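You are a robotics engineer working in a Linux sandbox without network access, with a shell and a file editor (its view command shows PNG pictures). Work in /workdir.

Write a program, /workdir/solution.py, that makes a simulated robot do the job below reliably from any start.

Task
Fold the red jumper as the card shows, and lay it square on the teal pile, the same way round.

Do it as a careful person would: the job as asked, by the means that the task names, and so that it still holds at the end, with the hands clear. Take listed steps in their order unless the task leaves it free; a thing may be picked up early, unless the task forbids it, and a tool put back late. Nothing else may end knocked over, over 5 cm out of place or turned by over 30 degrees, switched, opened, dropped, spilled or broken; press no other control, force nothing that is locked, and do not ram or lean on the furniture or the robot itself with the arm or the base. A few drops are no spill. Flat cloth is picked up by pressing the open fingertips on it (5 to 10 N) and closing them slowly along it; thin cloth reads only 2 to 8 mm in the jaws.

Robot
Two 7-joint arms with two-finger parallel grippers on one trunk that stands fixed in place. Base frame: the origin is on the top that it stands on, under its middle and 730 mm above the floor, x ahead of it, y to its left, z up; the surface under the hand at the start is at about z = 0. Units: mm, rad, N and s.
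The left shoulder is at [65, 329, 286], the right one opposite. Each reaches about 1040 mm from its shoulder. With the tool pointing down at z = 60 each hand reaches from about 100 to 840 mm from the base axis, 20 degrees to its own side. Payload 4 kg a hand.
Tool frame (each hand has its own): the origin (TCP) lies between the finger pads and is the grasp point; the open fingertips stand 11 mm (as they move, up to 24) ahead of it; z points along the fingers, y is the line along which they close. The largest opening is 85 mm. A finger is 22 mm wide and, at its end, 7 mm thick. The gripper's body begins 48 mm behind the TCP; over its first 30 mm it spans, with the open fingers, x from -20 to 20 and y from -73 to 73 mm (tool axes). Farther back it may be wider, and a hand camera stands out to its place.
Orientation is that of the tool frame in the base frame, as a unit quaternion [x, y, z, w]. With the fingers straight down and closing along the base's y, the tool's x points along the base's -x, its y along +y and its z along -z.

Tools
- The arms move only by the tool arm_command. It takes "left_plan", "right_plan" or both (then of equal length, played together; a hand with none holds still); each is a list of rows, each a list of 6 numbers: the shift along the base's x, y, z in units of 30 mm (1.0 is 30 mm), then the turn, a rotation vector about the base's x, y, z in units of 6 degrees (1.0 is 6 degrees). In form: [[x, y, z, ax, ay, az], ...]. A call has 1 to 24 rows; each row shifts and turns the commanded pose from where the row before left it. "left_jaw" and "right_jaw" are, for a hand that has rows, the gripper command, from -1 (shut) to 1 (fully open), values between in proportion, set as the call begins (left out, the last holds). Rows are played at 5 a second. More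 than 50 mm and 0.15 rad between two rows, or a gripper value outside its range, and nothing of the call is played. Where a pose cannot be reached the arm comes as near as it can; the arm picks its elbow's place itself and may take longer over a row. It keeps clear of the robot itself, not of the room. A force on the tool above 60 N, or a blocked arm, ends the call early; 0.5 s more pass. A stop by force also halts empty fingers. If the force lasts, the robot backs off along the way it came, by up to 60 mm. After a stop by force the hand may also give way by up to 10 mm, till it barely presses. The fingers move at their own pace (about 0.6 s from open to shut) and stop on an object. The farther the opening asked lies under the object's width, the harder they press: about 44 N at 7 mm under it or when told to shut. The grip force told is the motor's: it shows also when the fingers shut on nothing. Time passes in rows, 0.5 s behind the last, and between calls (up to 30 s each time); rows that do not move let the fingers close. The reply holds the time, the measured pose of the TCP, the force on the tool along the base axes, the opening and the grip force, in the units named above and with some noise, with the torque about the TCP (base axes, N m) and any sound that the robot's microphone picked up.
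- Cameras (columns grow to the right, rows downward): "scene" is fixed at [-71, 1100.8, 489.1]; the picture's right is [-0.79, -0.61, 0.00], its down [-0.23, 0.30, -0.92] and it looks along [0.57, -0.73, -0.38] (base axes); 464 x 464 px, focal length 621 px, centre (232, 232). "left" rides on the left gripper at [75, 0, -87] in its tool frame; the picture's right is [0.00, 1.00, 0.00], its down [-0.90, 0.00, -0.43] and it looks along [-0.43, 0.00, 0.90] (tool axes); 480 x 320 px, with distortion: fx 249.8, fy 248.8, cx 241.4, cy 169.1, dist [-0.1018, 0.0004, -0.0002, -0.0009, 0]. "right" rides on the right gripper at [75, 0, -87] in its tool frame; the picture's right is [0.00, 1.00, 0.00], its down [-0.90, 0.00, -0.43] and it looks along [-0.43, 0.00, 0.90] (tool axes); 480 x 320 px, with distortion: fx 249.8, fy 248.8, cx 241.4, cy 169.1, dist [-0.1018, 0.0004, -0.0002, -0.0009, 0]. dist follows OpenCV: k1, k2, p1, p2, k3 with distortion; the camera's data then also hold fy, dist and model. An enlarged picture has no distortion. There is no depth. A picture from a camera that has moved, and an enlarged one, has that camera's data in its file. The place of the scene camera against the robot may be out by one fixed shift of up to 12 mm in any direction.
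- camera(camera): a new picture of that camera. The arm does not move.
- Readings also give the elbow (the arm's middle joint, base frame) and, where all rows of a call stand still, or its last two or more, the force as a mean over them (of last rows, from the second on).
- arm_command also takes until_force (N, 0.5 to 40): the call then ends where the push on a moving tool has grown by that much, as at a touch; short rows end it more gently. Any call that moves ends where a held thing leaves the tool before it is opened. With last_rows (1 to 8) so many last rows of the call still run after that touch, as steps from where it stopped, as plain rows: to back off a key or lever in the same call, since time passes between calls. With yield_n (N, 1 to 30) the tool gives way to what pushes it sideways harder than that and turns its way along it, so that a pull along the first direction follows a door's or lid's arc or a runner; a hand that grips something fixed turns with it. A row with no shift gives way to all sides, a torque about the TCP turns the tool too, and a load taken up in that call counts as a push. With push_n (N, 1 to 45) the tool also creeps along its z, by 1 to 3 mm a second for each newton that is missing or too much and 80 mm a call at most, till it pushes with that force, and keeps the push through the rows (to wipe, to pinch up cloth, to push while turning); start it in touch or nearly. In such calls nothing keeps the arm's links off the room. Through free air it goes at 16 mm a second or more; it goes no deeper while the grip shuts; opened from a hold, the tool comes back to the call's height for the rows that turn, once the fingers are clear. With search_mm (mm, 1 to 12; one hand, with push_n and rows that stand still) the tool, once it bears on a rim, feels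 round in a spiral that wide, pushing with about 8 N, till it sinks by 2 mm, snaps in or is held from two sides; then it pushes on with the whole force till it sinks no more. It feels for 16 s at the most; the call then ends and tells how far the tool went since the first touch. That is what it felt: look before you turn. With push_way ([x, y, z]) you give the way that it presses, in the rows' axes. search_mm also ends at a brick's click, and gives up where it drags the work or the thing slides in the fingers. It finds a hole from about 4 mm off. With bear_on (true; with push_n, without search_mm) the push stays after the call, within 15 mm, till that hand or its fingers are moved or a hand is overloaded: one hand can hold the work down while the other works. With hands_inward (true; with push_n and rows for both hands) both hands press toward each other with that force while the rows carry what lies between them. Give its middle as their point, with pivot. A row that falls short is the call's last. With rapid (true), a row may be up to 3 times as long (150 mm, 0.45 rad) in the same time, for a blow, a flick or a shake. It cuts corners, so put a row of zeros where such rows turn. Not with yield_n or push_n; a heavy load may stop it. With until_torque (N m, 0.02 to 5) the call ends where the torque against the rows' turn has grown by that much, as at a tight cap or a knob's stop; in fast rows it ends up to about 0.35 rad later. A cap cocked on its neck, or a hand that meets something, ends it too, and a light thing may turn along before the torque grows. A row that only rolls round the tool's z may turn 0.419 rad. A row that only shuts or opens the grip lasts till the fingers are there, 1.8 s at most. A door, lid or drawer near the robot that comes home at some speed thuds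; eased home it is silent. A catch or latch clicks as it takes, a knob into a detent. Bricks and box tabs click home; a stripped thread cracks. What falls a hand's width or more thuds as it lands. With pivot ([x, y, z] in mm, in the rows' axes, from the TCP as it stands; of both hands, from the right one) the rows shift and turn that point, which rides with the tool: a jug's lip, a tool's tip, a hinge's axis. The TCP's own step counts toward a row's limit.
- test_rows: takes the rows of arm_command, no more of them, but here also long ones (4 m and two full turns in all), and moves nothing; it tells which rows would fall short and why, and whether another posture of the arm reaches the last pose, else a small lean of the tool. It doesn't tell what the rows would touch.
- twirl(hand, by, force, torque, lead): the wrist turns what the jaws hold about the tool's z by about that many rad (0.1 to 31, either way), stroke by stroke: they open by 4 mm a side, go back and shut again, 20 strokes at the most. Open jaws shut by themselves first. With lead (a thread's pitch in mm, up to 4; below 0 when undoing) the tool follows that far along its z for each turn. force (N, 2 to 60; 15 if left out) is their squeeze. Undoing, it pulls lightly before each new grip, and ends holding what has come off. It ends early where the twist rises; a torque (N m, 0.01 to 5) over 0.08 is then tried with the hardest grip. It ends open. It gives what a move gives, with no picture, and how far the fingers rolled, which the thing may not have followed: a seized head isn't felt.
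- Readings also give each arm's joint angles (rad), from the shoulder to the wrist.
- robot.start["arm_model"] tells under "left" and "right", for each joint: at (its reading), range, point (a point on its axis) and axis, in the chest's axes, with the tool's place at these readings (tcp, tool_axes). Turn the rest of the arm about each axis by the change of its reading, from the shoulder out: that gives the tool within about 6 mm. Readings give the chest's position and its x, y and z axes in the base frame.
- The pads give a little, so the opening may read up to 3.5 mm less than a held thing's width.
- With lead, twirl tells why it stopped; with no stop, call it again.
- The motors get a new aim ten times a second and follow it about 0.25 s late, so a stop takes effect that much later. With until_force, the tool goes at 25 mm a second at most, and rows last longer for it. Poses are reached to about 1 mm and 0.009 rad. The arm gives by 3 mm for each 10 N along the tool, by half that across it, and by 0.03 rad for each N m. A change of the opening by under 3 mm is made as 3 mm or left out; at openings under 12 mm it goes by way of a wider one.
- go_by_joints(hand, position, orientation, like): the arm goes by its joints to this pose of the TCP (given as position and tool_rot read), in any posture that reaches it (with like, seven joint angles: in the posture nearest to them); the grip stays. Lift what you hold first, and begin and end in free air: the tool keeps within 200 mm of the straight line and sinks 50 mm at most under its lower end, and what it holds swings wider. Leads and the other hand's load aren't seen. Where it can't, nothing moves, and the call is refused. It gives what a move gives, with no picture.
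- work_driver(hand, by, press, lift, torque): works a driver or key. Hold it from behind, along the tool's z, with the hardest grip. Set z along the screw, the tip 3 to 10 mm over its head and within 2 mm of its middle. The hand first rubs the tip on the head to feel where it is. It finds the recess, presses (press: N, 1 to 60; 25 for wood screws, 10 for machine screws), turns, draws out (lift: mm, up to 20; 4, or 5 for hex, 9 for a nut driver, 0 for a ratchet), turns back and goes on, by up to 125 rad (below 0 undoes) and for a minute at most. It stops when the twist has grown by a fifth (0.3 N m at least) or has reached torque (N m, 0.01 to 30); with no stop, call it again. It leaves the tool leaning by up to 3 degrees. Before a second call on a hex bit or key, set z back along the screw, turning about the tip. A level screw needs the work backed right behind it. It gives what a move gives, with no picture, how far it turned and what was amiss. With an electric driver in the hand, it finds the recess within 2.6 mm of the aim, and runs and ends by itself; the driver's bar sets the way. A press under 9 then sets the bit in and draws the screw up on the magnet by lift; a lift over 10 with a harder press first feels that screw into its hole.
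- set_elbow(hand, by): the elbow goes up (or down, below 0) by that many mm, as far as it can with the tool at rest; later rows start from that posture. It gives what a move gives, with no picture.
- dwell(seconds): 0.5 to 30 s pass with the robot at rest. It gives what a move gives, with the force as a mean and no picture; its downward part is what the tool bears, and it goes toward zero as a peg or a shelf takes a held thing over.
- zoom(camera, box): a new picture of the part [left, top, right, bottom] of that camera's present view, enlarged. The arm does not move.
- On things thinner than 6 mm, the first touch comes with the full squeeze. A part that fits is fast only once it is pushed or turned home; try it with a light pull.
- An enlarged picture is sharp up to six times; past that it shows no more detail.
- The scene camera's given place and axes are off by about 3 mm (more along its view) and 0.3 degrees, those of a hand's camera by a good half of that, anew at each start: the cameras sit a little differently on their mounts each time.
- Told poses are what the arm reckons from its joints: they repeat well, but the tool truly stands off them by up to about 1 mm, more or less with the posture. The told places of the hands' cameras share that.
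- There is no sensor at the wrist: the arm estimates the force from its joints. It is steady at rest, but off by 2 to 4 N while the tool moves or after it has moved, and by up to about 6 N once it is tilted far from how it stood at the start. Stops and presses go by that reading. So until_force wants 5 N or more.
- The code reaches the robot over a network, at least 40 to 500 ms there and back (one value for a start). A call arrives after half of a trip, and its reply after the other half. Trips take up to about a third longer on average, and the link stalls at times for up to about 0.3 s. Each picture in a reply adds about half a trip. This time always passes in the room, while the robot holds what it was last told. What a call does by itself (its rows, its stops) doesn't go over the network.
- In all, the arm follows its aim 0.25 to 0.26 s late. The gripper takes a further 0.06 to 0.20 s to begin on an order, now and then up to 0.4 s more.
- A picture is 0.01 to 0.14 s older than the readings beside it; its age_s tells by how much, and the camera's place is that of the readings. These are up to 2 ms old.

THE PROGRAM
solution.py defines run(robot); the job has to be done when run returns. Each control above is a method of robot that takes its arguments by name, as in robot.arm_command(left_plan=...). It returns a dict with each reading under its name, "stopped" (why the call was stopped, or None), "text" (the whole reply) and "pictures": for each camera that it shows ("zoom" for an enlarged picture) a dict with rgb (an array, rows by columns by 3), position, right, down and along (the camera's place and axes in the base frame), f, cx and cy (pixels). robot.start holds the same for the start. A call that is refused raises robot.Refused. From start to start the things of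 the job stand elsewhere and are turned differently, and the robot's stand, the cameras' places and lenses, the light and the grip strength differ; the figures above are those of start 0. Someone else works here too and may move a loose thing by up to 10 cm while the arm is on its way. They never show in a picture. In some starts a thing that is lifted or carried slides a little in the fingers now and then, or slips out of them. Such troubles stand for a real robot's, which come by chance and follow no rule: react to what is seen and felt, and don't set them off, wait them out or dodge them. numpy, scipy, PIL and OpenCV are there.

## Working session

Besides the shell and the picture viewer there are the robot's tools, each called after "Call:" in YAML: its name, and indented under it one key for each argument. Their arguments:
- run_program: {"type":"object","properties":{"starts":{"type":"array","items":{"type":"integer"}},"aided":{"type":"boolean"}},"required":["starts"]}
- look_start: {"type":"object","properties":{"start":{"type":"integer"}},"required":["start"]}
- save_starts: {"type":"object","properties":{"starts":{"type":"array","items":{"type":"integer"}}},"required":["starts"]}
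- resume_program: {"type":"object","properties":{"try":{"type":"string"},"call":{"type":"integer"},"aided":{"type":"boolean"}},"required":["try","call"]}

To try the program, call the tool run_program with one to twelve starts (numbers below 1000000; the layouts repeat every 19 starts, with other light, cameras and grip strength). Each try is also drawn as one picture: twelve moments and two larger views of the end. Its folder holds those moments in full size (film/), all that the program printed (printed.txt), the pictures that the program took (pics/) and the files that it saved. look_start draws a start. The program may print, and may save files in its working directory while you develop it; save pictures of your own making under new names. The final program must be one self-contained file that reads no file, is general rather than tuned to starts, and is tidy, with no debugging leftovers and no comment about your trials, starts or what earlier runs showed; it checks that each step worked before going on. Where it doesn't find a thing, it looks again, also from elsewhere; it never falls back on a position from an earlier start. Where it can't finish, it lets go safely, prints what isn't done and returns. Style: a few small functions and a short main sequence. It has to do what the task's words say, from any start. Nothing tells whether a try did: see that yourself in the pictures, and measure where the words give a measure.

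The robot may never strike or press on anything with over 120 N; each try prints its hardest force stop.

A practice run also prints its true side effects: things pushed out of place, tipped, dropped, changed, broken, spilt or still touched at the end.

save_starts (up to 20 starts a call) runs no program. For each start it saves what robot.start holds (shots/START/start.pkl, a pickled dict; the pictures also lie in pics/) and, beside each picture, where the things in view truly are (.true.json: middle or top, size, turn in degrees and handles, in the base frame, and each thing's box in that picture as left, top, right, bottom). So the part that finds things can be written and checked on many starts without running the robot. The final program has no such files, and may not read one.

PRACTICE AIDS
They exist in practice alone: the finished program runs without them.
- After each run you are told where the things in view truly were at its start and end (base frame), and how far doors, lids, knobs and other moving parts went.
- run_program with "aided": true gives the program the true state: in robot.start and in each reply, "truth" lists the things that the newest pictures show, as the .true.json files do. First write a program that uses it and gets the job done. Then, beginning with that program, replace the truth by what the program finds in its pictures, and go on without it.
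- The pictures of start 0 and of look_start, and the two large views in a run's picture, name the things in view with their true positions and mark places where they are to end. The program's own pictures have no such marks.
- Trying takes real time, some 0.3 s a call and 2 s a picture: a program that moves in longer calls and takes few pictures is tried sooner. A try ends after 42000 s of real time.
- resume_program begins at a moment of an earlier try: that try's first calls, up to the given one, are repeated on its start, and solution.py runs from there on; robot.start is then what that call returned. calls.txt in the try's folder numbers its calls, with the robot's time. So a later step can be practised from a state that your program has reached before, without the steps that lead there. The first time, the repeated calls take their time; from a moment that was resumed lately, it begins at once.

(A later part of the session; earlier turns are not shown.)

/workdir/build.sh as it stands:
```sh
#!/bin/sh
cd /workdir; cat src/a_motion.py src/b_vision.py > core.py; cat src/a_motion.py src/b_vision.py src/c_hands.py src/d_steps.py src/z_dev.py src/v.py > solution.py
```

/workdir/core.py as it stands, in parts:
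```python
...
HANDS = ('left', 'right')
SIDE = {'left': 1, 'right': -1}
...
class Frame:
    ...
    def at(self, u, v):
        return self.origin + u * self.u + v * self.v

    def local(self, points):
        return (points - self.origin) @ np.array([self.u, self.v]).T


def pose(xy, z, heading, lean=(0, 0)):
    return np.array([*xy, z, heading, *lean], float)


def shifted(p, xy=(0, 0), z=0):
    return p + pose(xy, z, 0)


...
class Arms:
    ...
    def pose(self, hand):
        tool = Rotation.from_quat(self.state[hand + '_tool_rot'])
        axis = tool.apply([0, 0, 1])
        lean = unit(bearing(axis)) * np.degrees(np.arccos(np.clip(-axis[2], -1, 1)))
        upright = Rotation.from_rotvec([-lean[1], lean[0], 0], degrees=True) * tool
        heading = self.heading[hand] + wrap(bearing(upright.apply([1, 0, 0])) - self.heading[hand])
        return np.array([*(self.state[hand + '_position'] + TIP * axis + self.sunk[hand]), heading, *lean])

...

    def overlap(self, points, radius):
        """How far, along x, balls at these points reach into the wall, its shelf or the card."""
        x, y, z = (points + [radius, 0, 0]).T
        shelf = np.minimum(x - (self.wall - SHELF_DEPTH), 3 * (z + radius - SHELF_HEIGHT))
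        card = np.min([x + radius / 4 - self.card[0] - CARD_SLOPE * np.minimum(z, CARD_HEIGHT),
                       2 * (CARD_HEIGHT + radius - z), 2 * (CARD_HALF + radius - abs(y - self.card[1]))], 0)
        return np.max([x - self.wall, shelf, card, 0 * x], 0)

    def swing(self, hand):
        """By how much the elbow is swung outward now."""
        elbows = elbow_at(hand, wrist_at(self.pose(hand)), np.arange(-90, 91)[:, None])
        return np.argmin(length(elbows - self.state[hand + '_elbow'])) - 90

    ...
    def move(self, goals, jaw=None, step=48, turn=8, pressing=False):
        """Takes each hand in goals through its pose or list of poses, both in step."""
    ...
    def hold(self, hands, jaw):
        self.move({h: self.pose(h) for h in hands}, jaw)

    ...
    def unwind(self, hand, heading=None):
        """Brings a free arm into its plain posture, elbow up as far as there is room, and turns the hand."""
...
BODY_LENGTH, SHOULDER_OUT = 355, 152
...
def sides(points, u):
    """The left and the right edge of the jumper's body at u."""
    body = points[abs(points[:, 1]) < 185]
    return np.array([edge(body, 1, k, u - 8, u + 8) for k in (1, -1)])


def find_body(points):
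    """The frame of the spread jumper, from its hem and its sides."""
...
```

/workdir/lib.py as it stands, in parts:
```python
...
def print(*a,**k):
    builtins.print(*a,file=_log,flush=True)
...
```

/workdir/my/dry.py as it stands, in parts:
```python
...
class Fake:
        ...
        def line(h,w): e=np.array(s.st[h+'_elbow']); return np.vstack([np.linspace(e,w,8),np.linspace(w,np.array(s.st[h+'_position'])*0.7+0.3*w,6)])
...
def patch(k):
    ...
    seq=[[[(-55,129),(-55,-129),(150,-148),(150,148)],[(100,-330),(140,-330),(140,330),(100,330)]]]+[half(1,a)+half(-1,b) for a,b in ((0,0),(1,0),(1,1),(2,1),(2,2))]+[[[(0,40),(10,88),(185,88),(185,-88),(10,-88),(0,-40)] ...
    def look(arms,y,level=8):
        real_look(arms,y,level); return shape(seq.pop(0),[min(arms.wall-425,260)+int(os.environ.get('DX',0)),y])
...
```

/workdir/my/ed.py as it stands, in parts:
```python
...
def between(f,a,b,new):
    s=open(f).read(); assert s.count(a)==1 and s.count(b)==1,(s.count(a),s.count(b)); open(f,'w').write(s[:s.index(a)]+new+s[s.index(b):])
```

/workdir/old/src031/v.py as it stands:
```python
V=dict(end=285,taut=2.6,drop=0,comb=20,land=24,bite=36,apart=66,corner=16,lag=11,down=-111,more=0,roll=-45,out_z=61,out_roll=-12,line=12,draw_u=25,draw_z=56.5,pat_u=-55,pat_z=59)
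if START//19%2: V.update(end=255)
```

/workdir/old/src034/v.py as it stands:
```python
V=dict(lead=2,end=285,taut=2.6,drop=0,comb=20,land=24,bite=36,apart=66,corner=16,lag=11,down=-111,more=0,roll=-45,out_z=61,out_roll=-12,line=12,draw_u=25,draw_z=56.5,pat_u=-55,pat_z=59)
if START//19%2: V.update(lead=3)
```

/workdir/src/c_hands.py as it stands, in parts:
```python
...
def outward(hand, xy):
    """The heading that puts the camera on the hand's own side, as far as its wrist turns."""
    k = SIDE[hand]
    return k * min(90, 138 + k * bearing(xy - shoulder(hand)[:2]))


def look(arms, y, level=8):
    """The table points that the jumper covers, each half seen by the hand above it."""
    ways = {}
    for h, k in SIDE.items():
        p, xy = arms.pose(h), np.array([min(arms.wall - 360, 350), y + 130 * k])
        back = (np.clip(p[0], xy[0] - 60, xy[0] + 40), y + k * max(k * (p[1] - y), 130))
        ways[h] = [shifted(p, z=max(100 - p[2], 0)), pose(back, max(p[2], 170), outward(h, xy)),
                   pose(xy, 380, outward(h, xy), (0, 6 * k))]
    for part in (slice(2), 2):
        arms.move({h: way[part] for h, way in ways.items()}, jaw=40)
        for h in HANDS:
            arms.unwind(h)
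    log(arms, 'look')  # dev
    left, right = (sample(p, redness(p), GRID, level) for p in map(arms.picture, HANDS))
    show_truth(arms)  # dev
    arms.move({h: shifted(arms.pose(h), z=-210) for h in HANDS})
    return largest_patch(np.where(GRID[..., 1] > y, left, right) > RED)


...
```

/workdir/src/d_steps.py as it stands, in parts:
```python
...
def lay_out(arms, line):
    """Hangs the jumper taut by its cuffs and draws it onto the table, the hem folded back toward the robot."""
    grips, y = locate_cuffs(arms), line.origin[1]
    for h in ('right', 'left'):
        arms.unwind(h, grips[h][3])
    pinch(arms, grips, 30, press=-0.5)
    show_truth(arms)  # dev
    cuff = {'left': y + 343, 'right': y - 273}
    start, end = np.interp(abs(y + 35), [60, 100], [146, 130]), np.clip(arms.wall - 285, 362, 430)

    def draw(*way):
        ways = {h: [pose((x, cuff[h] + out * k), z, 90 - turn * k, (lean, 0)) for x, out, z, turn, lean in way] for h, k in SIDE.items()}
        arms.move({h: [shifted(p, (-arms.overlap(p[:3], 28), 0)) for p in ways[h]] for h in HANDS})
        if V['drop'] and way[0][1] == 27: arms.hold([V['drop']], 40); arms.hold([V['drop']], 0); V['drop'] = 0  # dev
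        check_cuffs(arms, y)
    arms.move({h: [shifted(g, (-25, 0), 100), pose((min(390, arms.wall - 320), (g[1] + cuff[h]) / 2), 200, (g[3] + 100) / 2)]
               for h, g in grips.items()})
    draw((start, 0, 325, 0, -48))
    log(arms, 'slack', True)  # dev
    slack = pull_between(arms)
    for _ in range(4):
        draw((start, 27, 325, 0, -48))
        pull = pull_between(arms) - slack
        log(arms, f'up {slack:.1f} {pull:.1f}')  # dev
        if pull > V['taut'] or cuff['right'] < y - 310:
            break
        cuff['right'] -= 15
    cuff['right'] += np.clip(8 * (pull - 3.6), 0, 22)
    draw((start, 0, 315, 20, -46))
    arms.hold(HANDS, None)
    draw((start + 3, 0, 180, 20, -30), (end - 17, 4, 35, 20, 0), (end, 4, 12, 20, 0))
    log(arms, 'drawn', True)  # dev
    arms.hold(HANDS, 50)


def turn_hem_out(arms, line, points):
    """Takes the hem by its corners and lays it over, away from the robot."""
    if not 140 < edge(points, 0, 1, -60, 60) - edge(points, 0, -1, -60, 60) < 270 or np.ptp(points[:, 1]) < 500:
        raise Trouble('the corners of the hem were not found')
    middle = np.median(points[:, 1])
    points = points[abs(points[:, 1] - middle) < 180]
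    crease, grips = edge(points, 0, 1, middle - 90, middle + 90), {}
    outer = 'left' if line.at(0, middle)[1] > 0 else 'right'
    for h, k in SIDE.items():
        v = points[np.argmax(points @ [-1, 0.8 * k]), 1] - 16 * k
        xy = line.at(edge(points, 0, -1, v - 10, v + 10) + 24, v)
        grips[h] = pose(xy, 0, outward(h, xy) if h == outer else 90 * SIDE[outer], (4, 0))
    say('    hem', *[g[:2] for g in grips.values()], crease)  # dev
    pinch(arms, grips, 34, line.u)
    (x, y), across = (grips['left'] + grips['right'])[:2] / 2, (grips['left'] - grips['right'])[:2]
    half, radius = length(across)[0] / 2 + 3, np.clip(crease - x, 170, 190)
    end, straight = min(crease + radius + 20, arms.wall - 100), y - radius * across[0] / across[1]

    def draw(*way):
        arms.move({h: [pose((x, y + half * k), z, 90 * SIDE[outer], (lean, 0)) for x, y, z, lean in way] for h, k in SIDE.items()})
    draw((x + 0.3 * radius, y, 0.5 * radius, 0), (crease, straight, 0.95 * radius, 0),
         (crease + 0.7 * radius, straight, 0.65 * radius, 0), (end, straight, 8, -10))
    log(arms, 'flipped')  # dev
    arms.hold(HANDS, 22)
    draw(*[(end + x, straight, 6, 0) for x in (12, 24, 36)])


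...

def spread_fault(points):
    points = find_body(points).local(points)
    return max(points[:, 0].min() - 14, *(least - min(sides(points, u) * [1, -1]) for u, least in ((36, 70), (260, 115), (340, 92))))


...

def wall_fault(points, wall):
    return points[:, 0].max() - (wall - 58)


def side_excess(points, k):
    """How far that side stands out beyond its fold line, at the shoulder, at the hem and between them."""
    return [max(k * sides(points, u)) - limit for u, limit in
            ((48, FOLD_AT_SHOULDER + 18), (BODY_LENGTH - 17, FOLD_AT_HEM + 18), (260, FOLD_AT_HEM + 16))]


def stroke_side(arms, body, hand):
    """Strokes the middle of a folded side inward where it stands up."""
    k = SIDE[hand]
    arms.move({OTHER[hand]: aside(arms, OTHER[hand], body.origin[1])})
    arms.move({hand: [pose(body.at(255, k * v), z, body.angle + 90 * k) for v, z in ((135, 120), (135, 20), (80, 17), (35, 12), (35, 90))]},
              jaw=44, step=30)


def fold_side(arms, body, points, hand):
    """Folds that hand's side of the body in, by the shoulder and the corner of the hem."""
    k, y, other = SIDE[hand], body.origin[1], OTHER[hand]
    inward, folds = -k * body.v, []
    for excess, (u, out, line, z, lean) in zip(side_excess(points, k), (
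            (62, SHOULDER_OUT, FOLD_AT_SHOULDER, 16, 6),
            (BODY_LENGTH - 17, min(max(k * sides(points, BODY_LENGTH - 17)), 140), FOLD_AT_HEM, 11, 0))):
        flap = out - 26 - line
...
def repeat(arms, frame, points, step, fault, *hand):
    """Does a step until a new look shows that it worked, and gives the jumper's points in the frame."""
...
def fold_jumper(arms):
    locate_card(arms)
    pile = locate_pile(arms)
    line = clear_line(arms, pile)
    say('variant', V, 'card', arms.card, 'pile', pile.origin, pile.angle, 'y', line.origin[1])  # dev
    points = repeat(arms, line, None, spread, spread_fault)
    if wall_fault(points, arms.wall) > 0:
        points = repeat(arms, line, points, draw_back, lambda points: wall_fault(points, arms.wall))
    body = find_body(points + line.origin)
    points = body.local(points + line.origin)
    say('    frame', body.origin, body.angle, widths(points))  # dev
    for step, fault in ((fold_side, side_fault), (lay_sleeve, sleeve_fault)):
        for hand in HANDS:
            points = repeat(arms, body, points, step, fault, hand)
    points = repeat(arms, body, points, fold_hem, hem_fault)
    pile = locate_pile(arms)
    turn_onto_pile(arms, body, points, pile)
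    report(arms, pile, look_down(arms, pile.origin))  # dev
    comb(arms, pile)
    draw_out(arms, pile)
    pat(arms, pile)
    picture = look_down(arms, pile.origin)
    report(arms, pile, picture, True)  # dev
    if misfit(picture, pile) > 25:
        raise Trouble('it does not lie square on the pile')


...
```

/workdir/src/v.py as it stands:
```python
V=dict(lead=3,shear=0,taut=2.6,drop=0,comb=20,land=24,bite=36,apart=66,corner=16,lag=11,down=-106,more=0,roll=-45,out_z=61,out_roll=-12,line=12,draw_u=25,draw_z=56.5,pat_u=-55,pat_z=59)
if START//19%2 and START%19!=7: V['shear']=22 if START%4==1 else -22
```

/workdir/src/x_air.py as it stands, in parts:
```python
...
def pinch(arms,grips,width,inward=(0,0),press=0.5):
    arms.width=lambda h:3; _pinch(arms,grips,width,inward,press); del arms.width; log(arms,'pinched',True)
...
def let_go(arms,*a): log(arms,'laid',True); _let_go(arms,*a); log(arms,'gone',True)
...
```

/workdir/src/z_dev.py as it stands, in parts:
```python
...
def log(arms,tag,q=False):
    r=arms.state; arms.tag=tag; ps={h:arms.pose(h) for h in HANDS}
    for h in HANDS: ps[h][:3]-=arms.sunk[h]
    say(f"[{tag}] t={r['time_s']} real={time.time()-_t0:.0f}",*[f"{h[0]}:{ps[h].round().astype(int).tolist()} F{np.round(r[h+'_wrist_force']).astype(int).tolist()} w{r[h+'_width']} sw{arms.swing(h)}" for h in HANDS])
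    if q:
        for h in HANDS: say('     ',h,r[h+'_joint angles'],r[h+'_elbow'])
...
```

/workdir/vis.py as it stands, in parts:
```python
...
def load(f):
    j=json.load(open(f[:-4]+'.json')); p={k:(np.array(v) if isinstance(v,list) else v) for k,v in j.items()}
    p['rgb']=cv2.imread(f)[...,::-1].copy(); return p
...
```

View /workdir/my/m.png

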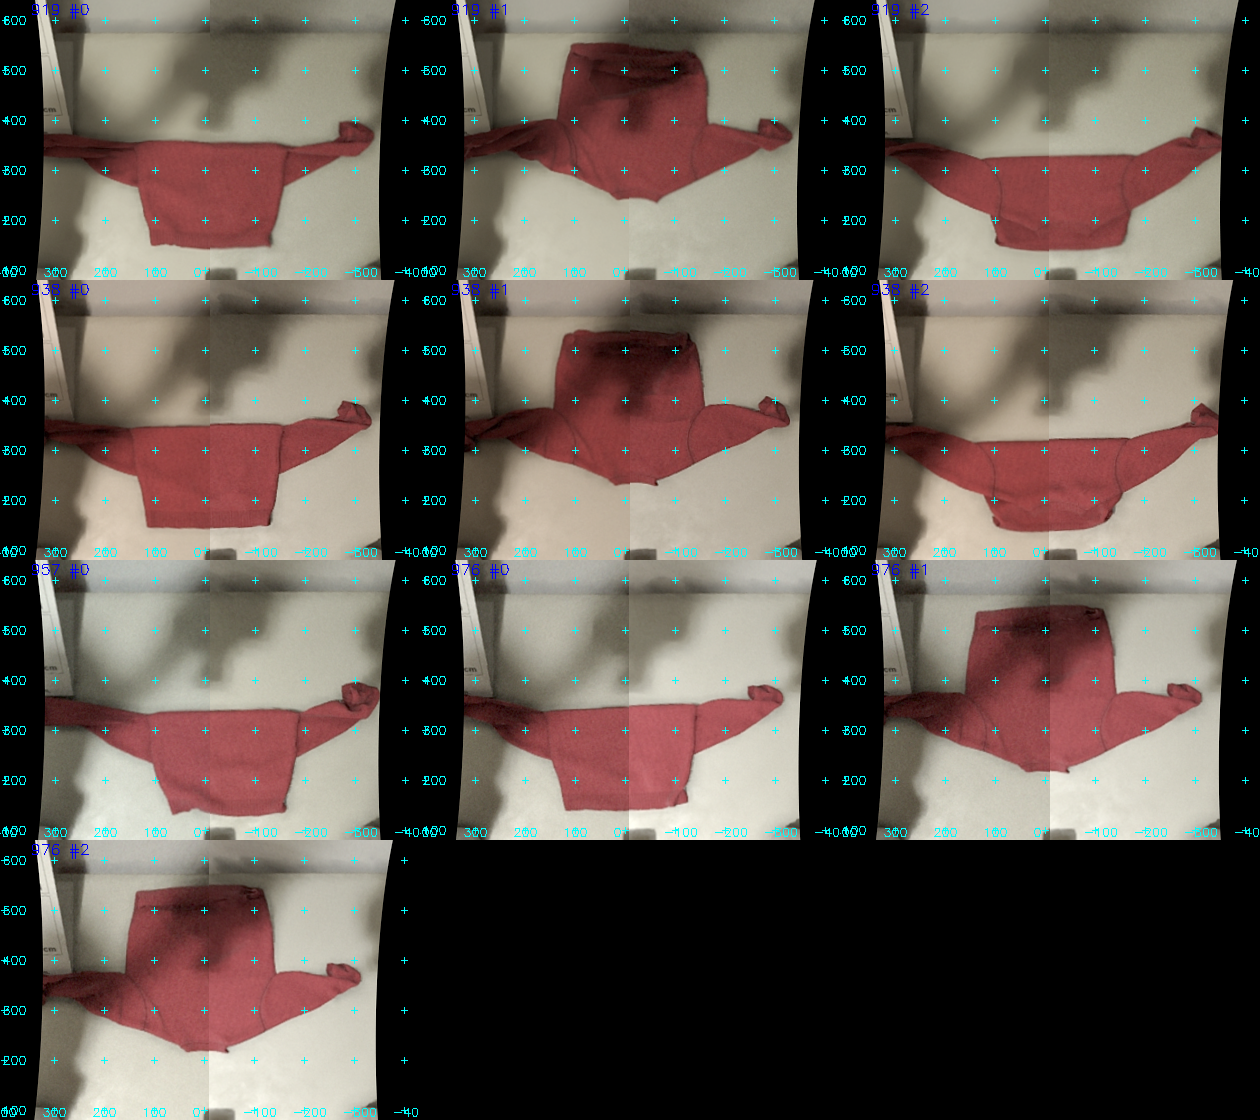

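```bash
cd /workdir; grep TROUBLE runs/035_start957/log.txt | cut -c1-700; tail -14 runs/035_start957/calls.txt | cut -c1-200; python3 - <<'E'
import pickle
s=pickle.load(open('/workdir/shots/7/start.pkl','rb'))
for h in ('left','right'): print([j['range'] for j in s['arm_model'][h]['joints']] if 'joints' in s['arm_model'][h] else s['arm_model'][h])
E
grep -h TROUBLE runs/035_*/log.txt | grep -v 'held thing' | cut -c1-420; sed -n '/drawn\] t=265/,$p' runs/035_start919/log.txt | head -3; grep -A2 '\[slack' runs/035_start919/log.txt | cut -c1-150
```

```text
   TROUBLE arm_command None ['left hand out of reach, approached as far as the arm can: row 4 (row 4: joint 6, 7 at its end (1 is at the shoulder); short by 8.0 mm and 0.087 rad)'] [([349.3, 101.7, 172.5], [1.431, 1.426, 2.187, 1.99, 1.993, -2.049, -3.06], [133.0, -80.8, 341.1]), ([340.6, -145.2, 175.0], [1.632, 0.464, 1.382, 2.135, -0.557, 0.922, -1.513], [58.9, -135.9, 659.0])]
   TROUBLE arm_command None ['left hand out of reach, approached as far as the arm can: row 1 (row 1: joint 6, 7 at its end (1 is at the shoulder); short by 11.0 mm and 0.122 rad)'] [([348.7, 102.6, 172.8], [1.429, 1.424, 2.187, 1.991, 1.997, -2.049, -3.065], [133.9, -81.0, 341.9]), ([329.5, -145.4, 177.9], [1.674, 0.445, 1.408, 2.149, -0.539, 0.93, -1.536], [52.1, -143.1, 663.0])]
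69 149.6 s arm_command
70 152.1 s arm_command
71 153.9 s set_elbow
72 156.3 s arm_command
73 157.8 s arm_command
74 159.0 s arm_command
75 160.0 s arm_command
76 162.8 s arm_command
77 164.4 s arm_command
78 166.0 s arm_command
79 167.6 s arm_command
80 168.4 s arm_command
81 169.4 s arm_command
82 170.4 s arm_command
{'at': [-0.02985, 0.09826, -0.55344, 2.02301, 0.06091, 1.03463, 2.58797], 'range': [[-3.05433, 3.05433], [-2.19911, 2.19911], [-3.05433, 3.05433], [0.03491, 2.53073], [-3.05433, 3.05433], [-2.04204, 2.04204], [-3.05433, 3.05433]], 'point': [[60.0, 330.0, -128.3], [59.8, 335.4, 0.0], [80.3, 342.4, 209.4], [97.7, 337.5, 419.1], [247.2, 237.9, 313.1], [324.7, 190.0, 259.1], [324.9, 189.9, 91.7]], 'axis': [[0.0, 0.0, -1.0], [-0.0299, 0.9996, 0.0], [0.0981, 0.0029, 0.9952], [0.4974, 0.866, -0.0516], [0.7325, -0.4511, -0.5099], [0.5248, 0.8513, 0.0008], [0.0013, 0.0002, -1.0]], 'slides': [False, False, False, False, False, False, False], 'tcp': [325.1, 189.9, -50.4], 'tool_axes': [[-1.0, -0.0013, -0.0013], [-0.0013, 1.0, 0.0002], [0.0013, 0.0002, -1.0]]}
{'at': [-1.6366, -0.6264, -1.75667, 1.73189, 2.50647, -1.33134, 0.01152], 'range': [[-3.05433, 3.05433], [-2.19911, 2.19911], [-3.05433, 3.05433], [0.03491, 2.53073], [-3.05433, 3.05433], [-2.04204, 2.04204], [-3.05433, 3.05433]], 'point': [[60.0, -330.0, -128.3], [54.6, -329.6, 0.0], [56.4, -206.2, 170.5], [63.7, -77.9, 337.2], [265.3, -74.9, 284.2], [368.2, -76.2, 259.1], [368.3, -76.3, 91.6]], 'axis': [[0.0, 0.0, 1.0], [0.9978, -0.0658, 0.0], [-0.0386, -0.585, -0.8101], [-0.132, 0.8066, -0.5762], [-0.9715, 0.0103, 0.2369], [-0.0106, -0.9999, -0.0002], [-0.0003, -0.0002, 1.0]], 'slides': [False, False, False, False, False, False, False], 'tcp': [368.3, -76.3, -50.4], 'tool_axes': [[-1.0, -0.0008, -0.0003], [-0.0008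, 1.0, 0.0002], [0.0003, 0.0002, -1.0]]}
   TROUBLE arm_command stopped in row 1 (right hand): the arm was blocked (upper arm on something outside); the commanded pose is now the measured one [] [([339.4, 334.0, 38.0], [2.929, -0.529, 2.862, 2.424, 0.911, 0.295, -2.142], [269.7, 357.1, 650.0]), ([351.3, -338.3, 46.8], [2.489, -0.71, 2.189, 2.421, 1.307, 0.705, 0.546], [283.9, -482.0, 607.9])]
   TROUBLE arm_command stopped in row 1 (right hand): the arm was blocked (forearm on something outside); the commanded pose is now the measured one [] [([337.7, 333.9, 36.8], [3.012, -0.534, 2.902, 2.423, 0.963, 0.319, -2.236], [273.9, 340.0, 649.1]), ([359.7, -333.0, 36.1], [2.442, -0.937, 1.951, 2.438, 1.477, 1.004, 0.3], [325.9, -534.9, 540.0])]
   TROUBLE arm_command None ['left hand out of reach, approached as far as the arm can: row 4 (row 4: joint 6, 7 at its end (1 is at the shoulder); short by 8.0 mm and 0.087 rad)'] [([349.3, 101.7, 172.5], [1.431, 1.426, 2.187, 1.99, 1.993, -2.049, -3.06], [133.0, -80.8, 341.1]), ([340.6, -145.2, 175.0], [1.632, 0.464, 1.382, 2.135, -0.557, 0.922, -1.513], [58.9, -135.9, 659.0])]
   TROUBLE arm_command None ['left hand out of reach, approached as far as the arm can: row 1 (row 1: joint 6, 7 at its end (1 is at the shoulder); short by 11.0 mm and 0.122 rad)'] [([348.7, 102.6, 172.8], [1.429, 1.424, 2.187, 1.991, 1.997, -2.049, -3.065], [133.9, -81.0, 341.9]), ([329.5, -145.4, 177.9], [1.674, 0.445, 1.408, 2.149, -0.539, 0.93, -1.536], [52.1, -143.1, 663.0])]
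[drawn] t=265.4 real=3017 l:[340, 336, 14, 70, 1, 5] F[0, -1, 1] w4.5 sw8 r:[353, -341, 23, 110, 3, -6] F[1, -2, -1] w4.5 sw33
      left [2.929, -0.529, 2.862, 2.424, 0.911, 0.295, -2.142] [269.7, 357.1, 650.0]
      right [2.489, -0.71, 2.189, 2.421, 1.307, 0.705, 0.546] [283.9, -482.0, 607.9]
[slack] t=74.4 real=548 l:[146, 332, 325, 90, -22, 0] F[0, -2, -2] w4.0 sw22 r:[146, -282, 325, 90, -23, 0] F[1, 2, -2] w4.5 sw23
      left [0.894, -0.337, 0.625, 2.016, 0.068, 1.772, -1.901] [-19.9, 439.9, 683.9]
      right [1.199, -0.337, 0.684, 2.009, -0.003, 1.73, 0.991] [16.9, -458.8, 683.9]
--
[slack] t=236.3 real=2246 l:[146, 333, 324, 90, -22, 0] F[1, -1, 0] w4.5 sw-38 r:[146, -283, 325, 90, -23, 0] F[0, -1, -1] w4.8 sw-50
      left [1.868, 0.45, 2.45, 2.019, -0.042, 1.787, -0.901] [20.9, 146.9, 662.8]
      right [1.857, 0.553, 2.374, 2.011, -0.143, 1.873, 2.213] [11.9, -110.0, 641.1]
--
[slack] t=401.9 real=3808 l:[147, 334, 325, 90, -22, 0] F[2, -1, -2] w4.5 sw-40 r:[146, -284, 325, 90, -22, -1] F[1, 0, -1] w4.8 sw-50
      left [1.841, 0.464, 2.442, 2.018, -0.044, 1.791, -0.88] [24.8, 140.9, 660.1]
      right [1.876, 0.548, 2.379, 2.009, -0.138, 1.868, 2.197] [8.0, -112.0, 642.9]
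```

```bash
cd /workdir; python3 - <<'E'
import sys; sys.path.insert(0,'my'); from ed import *
sub(D,"np.clip(arms.wall - 285, 362, 430)","np.clip(arms.wall - 285, 347, 430)")
sub(D,"arms.overlap(p[:3], 28)","arms.overlap(p[:3], 33)")
sub(D,"    arms.hold(HANDS, 50)\n","    arms.hold(HANDS, 40)\n")
sub(D,"arms.wall - 100), y - radius","arms.wall - 90), y - radius")
sub(D,"""               for h, g in grips.items()})
    draw((start, 0, 325, 0, -48))""","""               for h, g in grips.items()})
    log(arms, 'lift', True)  # dev
    for h in (h for h in HANDS if arms.swing(h) < -22):
        arms.unwind(h)
    draw((start, 0, 325, 0, -48))""")
between(D,"def spread_fault(","def side_excess(",'''def wall_fault(points, wall):
    """How much too near to the wall the hem is, or would be if the body lay flat."""
    return max(points[:, 0].max(), points[:, 0].min() + BODY_LENGTH + 5) - (wall - 58)


def spread_fault(points, wall):
    """How much is missing of the length or the width; where the wall is in the way, the body may lie in a wave."""
    wave, points = np.clip(wall_fault(points, wall), 0, 65), find_body(points).local(points)
    neck = points[:, 0].min()
    return max(neck - 14 - wave, *(least - min(sides(points, u) * [1, -1]) for u, least in ((neck + 39, 70), (260, 115), (340, 92))))


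def draw_back(arms, line, points):
    """Draws the spread jumper away from the wall by its shoulders."""
    body, by = find_body(points + line.origin), wall_fault(points, arms.wall) + 16
    neck = body.local(points + line.origin)[:, 0].min()
    grips = {h: pose(body.at(neck + 48, 88 * k), 0, body.angle + 90 * k, 6 * body.u - 6 * k * body.v) for h, k in SIDE.items()}
    arms.move({h: shifted(g, z=130) for h, g in grips.items()})
    pinch(arms, grips, 34, body.u)
    arms.move({h: [shifted(g, -by / 2 * body.u, 16), shifted(g, -by * body.u, 8) + pose((0, 0), 0, 0, 10 * body.u)]
               for h, g in grips.items()}, step=25)
    let_go(arms, HANDS, -30 * body.u)


''')
sub(D,"points = repeat(arms, line, None, spread, spread_fault)","points = repeat(arms, line, None, spread, lambda points: spread_fault(points, arms.wall))")
between(C,"def look(arms","    log(arms, 'look')",'''def look(arms, y, level=8):
    """The table points that the jumper covers, each half seen by the hand above it."""
    back, above = {}, {}
    for h, k in SIDE.items():
        p, xy = arms.pose(h), np.array([min(arms.wall - 360, 350), y + 130 * k])
        above[h] = pose(xy, 380, outward(h, xy), (0, 6 * k))
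        back[h] = [shifted(p, z=max(100 - p[2], 0)),
                   pose((np.clip(p[0], xy[0] - 60, xy[0] + 40), y + k * max(k * (p[1] - y), 130)), max(p[2], 170),
                        p[3] if arms.wrist_flipped(h) else above[h][3])]
    for goals in (back, above):
        arms.move(goals, jaw=40)
        for h in HANDS:
            arms.unwind(h, above[h][3])
''')
sub(A,"    def overlap(self","""    def wrist_flipped(self, hand):
        \"\"\"Whether the wrist is bent backward, which leaves the hand little room to turn.\"\"\"
        return self.state[hand + '_joint angles'][5] < 0

    def overlap(self""")
sub('my/dry.py',"    def look(arms,y,level=8):","""    if os.environ.get('WAVE'):
        seq[0]=[[(u+30,v) for u,v in p] for p in seq[0]]; seq.insert(1,[[(min(u+55,380),v) for u,v in p] for p in seq[1]])
    def look(arms,y,level=8):""")
open('src/v.py','w').write("""V=dict(lead=3,shear=0,taut=2.6,drop=0,comb=20,land=24,bite=36,apart=66,corner=16,lag=11,down=-106,more=0,roll=-45,out_z=61,out_roll=-12,line=12,draw_u=25,draw_z=56.5,pat_u=-55,pat_z=59)
""")
E
./build.sh; (WAVE=1 DX=-8 START=0 python3 my/dry.py 7 > /tmp/d7.txt 2>&1 &  START=0 python3 my/dry.py 10 > /tmp/d10.txt 2>&1; wait); grep -v '^      ' /tmp/d7.txt | cut -c1-170 | sed -n '3,75p'; grep lift /tmp/d10.txt | cut -c1-170; tail -1 /tmp/d7.txt /tmp/d10.txt
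```

```text
    elbow right 0 -> -12 [254. -76. 514.] cost 1 gap 488
[heap] t=0.0 real=1 l:[383, 200, 180, 90, 6, 0] F[0, 0, 0] w40.0 sw7 r:[383, -20, 180, -90, 0, 0] F[0, 0, 0] w40.0 sw-27
    tips [348.7 151.5] [432.9   2.6]
   KIN right [383. -20. 204.] [383. -20. 514.] 503 [ 0.76  0.43 -0.    1.66 -0.    1.05 -1.42] gap 220 ['shelf 158 50']
    elbow left 0 -> -12 [350. 200. 512.] cost 1 gap 222
    elbow right 0 -> -15 [383. -20. 514.] cost 1 gap 222
[down] t=0.0 real=1 l:[357, 156, -1, -90, 0, 0] F[0, 0, 0] w30.000000000000004 sw-14 r:[442, 8, -1, -37, 0, 0] F[0, 0, 0] w30.000000000000004 sw-13
[shut] t=0.0 real=2 l:[357, 156, 1, -90, 0, 0] F[0, 0, 0] w7 sw-14 r:[442, 8, 1, -37, 0, 0] F[0, 0, 0] w7 sw-13
[lift] t=0.0 real=2 l:[274, 245, 200, 5, 0, 0] F[0, 0, 0] w7 sw-21 r:[274, -138, 200, 31, 0, 0] F[0, 0, 0] w7 sw-1
[slack] t=0.0 real=2 l:[146, 333, 325, 90, -23, 0] F[0, 0, 0] w7 sw-46 r:[146, -283, 325, 90, -23, 0] F[0, 0, 0] w7 sw46
[up 0.0 0.0] t=0.0 real=2 l:[146, 360, 325, 90, -23, 0] F[0, 0, 0] w7 sw-40 r:[146, -310, 325, 90, -23, 0] F[0, 0, 0] w7 sw52
[up 0.0 0.0] t=0.0 real=3 l:[146, 360, 325, 90, -23, 0] F[0, 0, 0] w7 sw-40 r:[146, -325, 325, 90, -23, 0] F[0, 0, 0] w7 sw56
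   KIN right [ 155. -340.  347.] [ 276. -340.  633.] 409 [-1.5   0.65 -2.29  2.    0.15  1.85  0.63] gap 524 ['side [  79. -584.  621.]']
[up 0.0 0.0] t=0.0 real=3 l:[146, 360, 325, 90, -23, 0] F[0, 0, 0] w7 sw-40 r:[146, -340, 325, 90, -23, 0] F[0, 0, 0] w7 sw59
[up 0.0 0.0] t=0.0 real=3 l:[146, 360, 325, 90, -23, 0] F[0, 0, 0] w7 sw-40 r:[146, -355, 325, 90, -23, 0] F[0, 0, 0] w7 sw63
   KIN right [ 156. -328.  298.] [ 276. -328.  584.] 368 [-1.31  0.76 -2.24  2.13  0.21  1.72  0.79] gap 545 ['side [ 135. -609.  593.]']
    elbow left -34 -> -18 [325. 335. 440.] cost 10 gap 468
    elbow right 66 -> -18 [ 325. -330.  440.] cost 10 gap 468
[drawn] t=0.0 real=4 l:[336, 337, 12, 70, 1, 7] F[0, 0, 0] w7 sw-19 r:[347, -332, 12, 110, 2, -6] F[0, 0, 0] w7 sw-18
    elbow left -19 -> -30 [331. 299. 344.] cost 1 gap 297
    elbow right -18 -> -30 [ 333. -297.  344.] cost 1 gap 297
[look] t=0.0 real=4 l:[234, 120, 380, 88, 0, 6] F[0, 0, 0] w40.0 sw-1 r:[234, -140, 380, -90, 0, -6] F[0, 0, 0] w40.0 sw0
    hem [159.3 104. ] [ 159.3 -124. ] 340.7
[down] t=0.0 real=5 l:[142, 104, -1, -90, 1, 2] F[0, 0, 0] w34.0 sw19 r:[142, -124, 1, -74, 5, -7] F[0, 0, 0] w34.0 sw-1
    elbow left 19 -> 12 [135.  90. 333.] cost 0 gap 175
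[shut] t=0.0 real=6 l:[159, 104, 0, -90, 4, 3] F[0, 0, 0] w7 sw9 r:[159, -124, 1, -74, 6, -7] F[0, 0, 0] w7 sw-2
    elbow right 2 -> -12 [ 309. -127.  486.] cost 3 gap 234
    elbow left 19 -> -21 [309. 107. 486.] cost 3 gap 234
    elbow right -19 -> -33 [ 379. -127.  440.] cost 1 gap 213
[flipped] t=0.0 real=6 l:[504, 107, 8, -90, 5, 0] F[0, 0, 0] w7 sw-29 r:[504, -127, 8, -90, 7, 0] F[0, 0, 0] w7 sw-35
    elbow right -35 -> -30 [ 462. -127.  339.] cost 3 gap 153
[look] t=0.0 real=7 l:[234, 120, 380, 88, 0, 6] F[0, 0, 0] w40.0 sw0 r:[234, -140, 380, -90, 0, -6] F[0, 0, 0] w40.0 sw-1
    spread fault -24.0 220:59/-57 280:193/-193 340:311/-311 ends 216 540
    elbow left 1 -> -12 [229. 113. 460.] cost 1 gap 246
    elbow right 1 -> -12 [ 229. -133.  460.] cost 1 gap 246
    elbow right -11 -> -21 [ 212. -133.  382.] cost 1 gap 246
[down] t=0.0 real=9 l:[247, 78, 2, 90, 6, -6] F[0, 0, 0] w34.0 sw-10 r:[247, -98, 1, -90, 6, 6] F[0, 0, 0] w34.0 sw-23
[shut] t=0.0 real=9 l:[264, 78, 1, 90, 6, -6] F[0, 0, 0] w7 sw-12 r:[264, -98, 1, -90, 6, 6] F[0, 0, 0] w7 sw-24
[laid] t=0.0 real=9 l:[208, 78, 8, 91, 15, -1] F[0, 0, 0] w7 sw-19 r:[208, -98, 8, -91, 13, -2] F[0, 0, 0] w7 sw-29
[look] t=0.0 real=10 l:[234, 120, 380, 88, 0, 6] F[0, 0, 0] w40.0 sw0 r:[234, -140, 380, -90, 0, -6] F[0, 0, 0] w40.0 sw0
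    draw_back fault -16.0 160:52/-52 220:183/-181 280:303/-301 340:331/-332 ends 160 516
    frame [161.7 -10. ] 1.3027551975274565e-14 30:121/-121 55:179/-177 100:267/-265 160:336/-336 220:143/-143 280:137/-137 340:133/-133 ends -2 354
    elbow right 3 -> -18 [ 384. -140.  504.] cost 1 gap 357
    elbow left 3 -> -12 [235. 169. 382.] cost 1 gap 156
   KIN left [225. 136.  24.] [245. 160. 333.] 256 [ 0.94  0.56  0.27  2.49 -1.18  0.26  0.45] gap 129 []
[down] t=0.0 real=11 l:[224, 134, 0, 0, -4, -4] F[0, 0, 0] w36.0 sw-8 r:[500, 115, 1, 0, 3, -6] F[0, 0, 0] w36.0 sw-33
[shut] t=0.0 real=12 l:[224, 116, 1, 0, -2, -6] F[0, 0, 0] w7 sw-6 r:[500, 97, 1, 0, 3, -6] F[0, 0, 0] w7 sw-32
    elbow right -22 -> -48 [480.  11. 375.] cost 2 gap 145
   KIN left [224. 113.  47.] [233. 134. 356.] 271 [ 1.18  0.5   0.43  2.44 -0.93  0.34  0.1 ] gap 132 []
[laid] t=0.0 real=12 l:[224, 52, 16, 0, 6, 25] F[0, 0, 0] w7 sw-34 r:[500, 35, 11, -1, 6, 25] F[0, 0, 0] w7 sw-40
    elbow right -40 -> -30 [ 465. -105.  312.] cost 4 gap 138
    elbow right -31 -> -18 [ 465. -137.  387.] cost 12 gap 135
[look] t=0.0 real=13 l:[234, 120, 380, 88, 0, 6] F[0, 0, 0] w40.0 sw0 r:[234, -140, 380, -90, 0, -6] F[0, 0, 0] w40.0 sw-2
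    fold_side left fault -5.0 30:87/-121 55:87/-177 100:245/-265 160:211/-336 220:87/-143 280:87/-137 340:87/-133 ends -2 354
   KIN left [384. 120. 194.] [384. 120. 504.] 443 [ 0.43  0.32 -0.19  1.88  0.07  0.95 -0.65] gap 337 ['shelf 164 52']
    elbow left 4 -> -18 [384. 120. 504.] cost 1 gap 360
    elbow right 6 -> -12 [ 259. -189.  382.] cost 1 gap 147
   KIN left [ 498. -137.   25.] [ 480. -170.  333.] 654 [ 1.1   1.16  0.62  0.96 -0.49  1.19 -0.61] gap 135 []
[down] t=0.0 real=14 l:[500, -135, 1, 0, 3, 6] F[0, 0, 0] w36.0 sw-32 r:[224, -154, 1, 0, -7, 5] F[0, 0, 0] w36.0 sw-9
[shut] t=0.0 real=15 l:[500, -117, 1, 0, 3, 6] F[0, 0, 0] w7 sw-32 r:[224, -136, 1, 0, -6, 6] F[0, 0, 0] w7 sw-8
    elbow left -22 -> -45 [480. -31. 375.] cost 2 gap 158
[laid] t=0.0 real=15 l:[500, -55, 11, 1, 4, -25] F[0, 0, 0] w7 sw-36 r:[224, -72, 16, 0, 6, -25] F[0, 0, 0] w7 sw-37
    elbow left -36 -> -30 [480.  86. 313.] cost 1 gap 145
    elbow left -31 -> -24 [480. 118. 388.] cost 6 gap 136
[look] t=0.0 real=16 l:[234, 120, 380, 88, 0, 6] F[0, 0, 0] w40.0 sw-1 r:[234, -140, 380, -90, 0, -6] F[0, 0, 0] w40.0 sw-1
    fold_side right fault -5.0 30:87/-87 55:87/-87 100:245/-245 160:211/-209 220:87/-87 280:87/-87 340:87/-87 ends -2 354
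    elbow left 2 -> -33 [310. 296. 382.] cost 2 gap 481
[down] t=0.0 real=17 l:[293, 263, 0, -9, -3, -3] F[0, 0, 0] w36.0 sw-34 r:[274, -340, 155, -45, 0, 0] F[0, 0, 0] w40.0 sw2
[shut] t=0.0 real=17 l:[291, 246, 1, -9, -3, -6] F[0, 0, 0] w7 sw-33 r:[274, -340, 155, -45, 0, 0] F[0, 0, 0] w40.0 sw2
[laid] t=0.0 real=17 l:[425, -47, 15, 72, -18, 6] F[0, 0, 0] w7 sw-72 r:[274, -340, 155, -45, 0, 0] F[0, 0, 0] w40.0 sw2
[look] t=0.0 real=18 l:[234, 120, 380, 88, 0, 6] F[0, 0, 0] w40.0 sw0 r:[234, -140, 380, -90, 0, -6] F[0, 0, 0] w40.0 sw0
    lay_sleeve left fault -39.0 30:87/-87 55:87/-87 100:87/-245 160:87/-209 220:87/-87 280:87/-87 340:87/-87 ends -2 354
    elbow right -3 -> -33 [ 316. -315.  380.] cost 4 gap 481
[lift] t=0.0 real=2 l:[323, 356, 200, -9, 0, 0] F[0, 0, 0] w7 sw0 r:[323, -38, 200, 17, 0, 0] F[0, 0, 0] w7 sw7
[lifted] t=0.0 real=23 l:[358, 106, 237, 91, 6, -12] F[0, 0, 0] w7 sw5 r:[358, -26, 237, 90, 6, 10] F[0, 0, 0] w7 sw5tail: option used in invalid context -- 1
```

```bash
cd /workdir; sed -i 's/arms.swing(h) < -22/arms.swing(h) < -25/' src/d_steps.py; tail -n 1 /tmp/d7.txt; tail -n 1 /tmp/d10.txt; ./build.sh; cp -r src old/src036; python3 -c "print([s%19 for s in (995,1014,1033,1052,1071,1090,1109,1128,960,979,964,959)])"
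```

```text
rows 774
rows 762
[7, 7, 7, 7, 7, 7, 7, 7, 10, 10, 14, 9]
```

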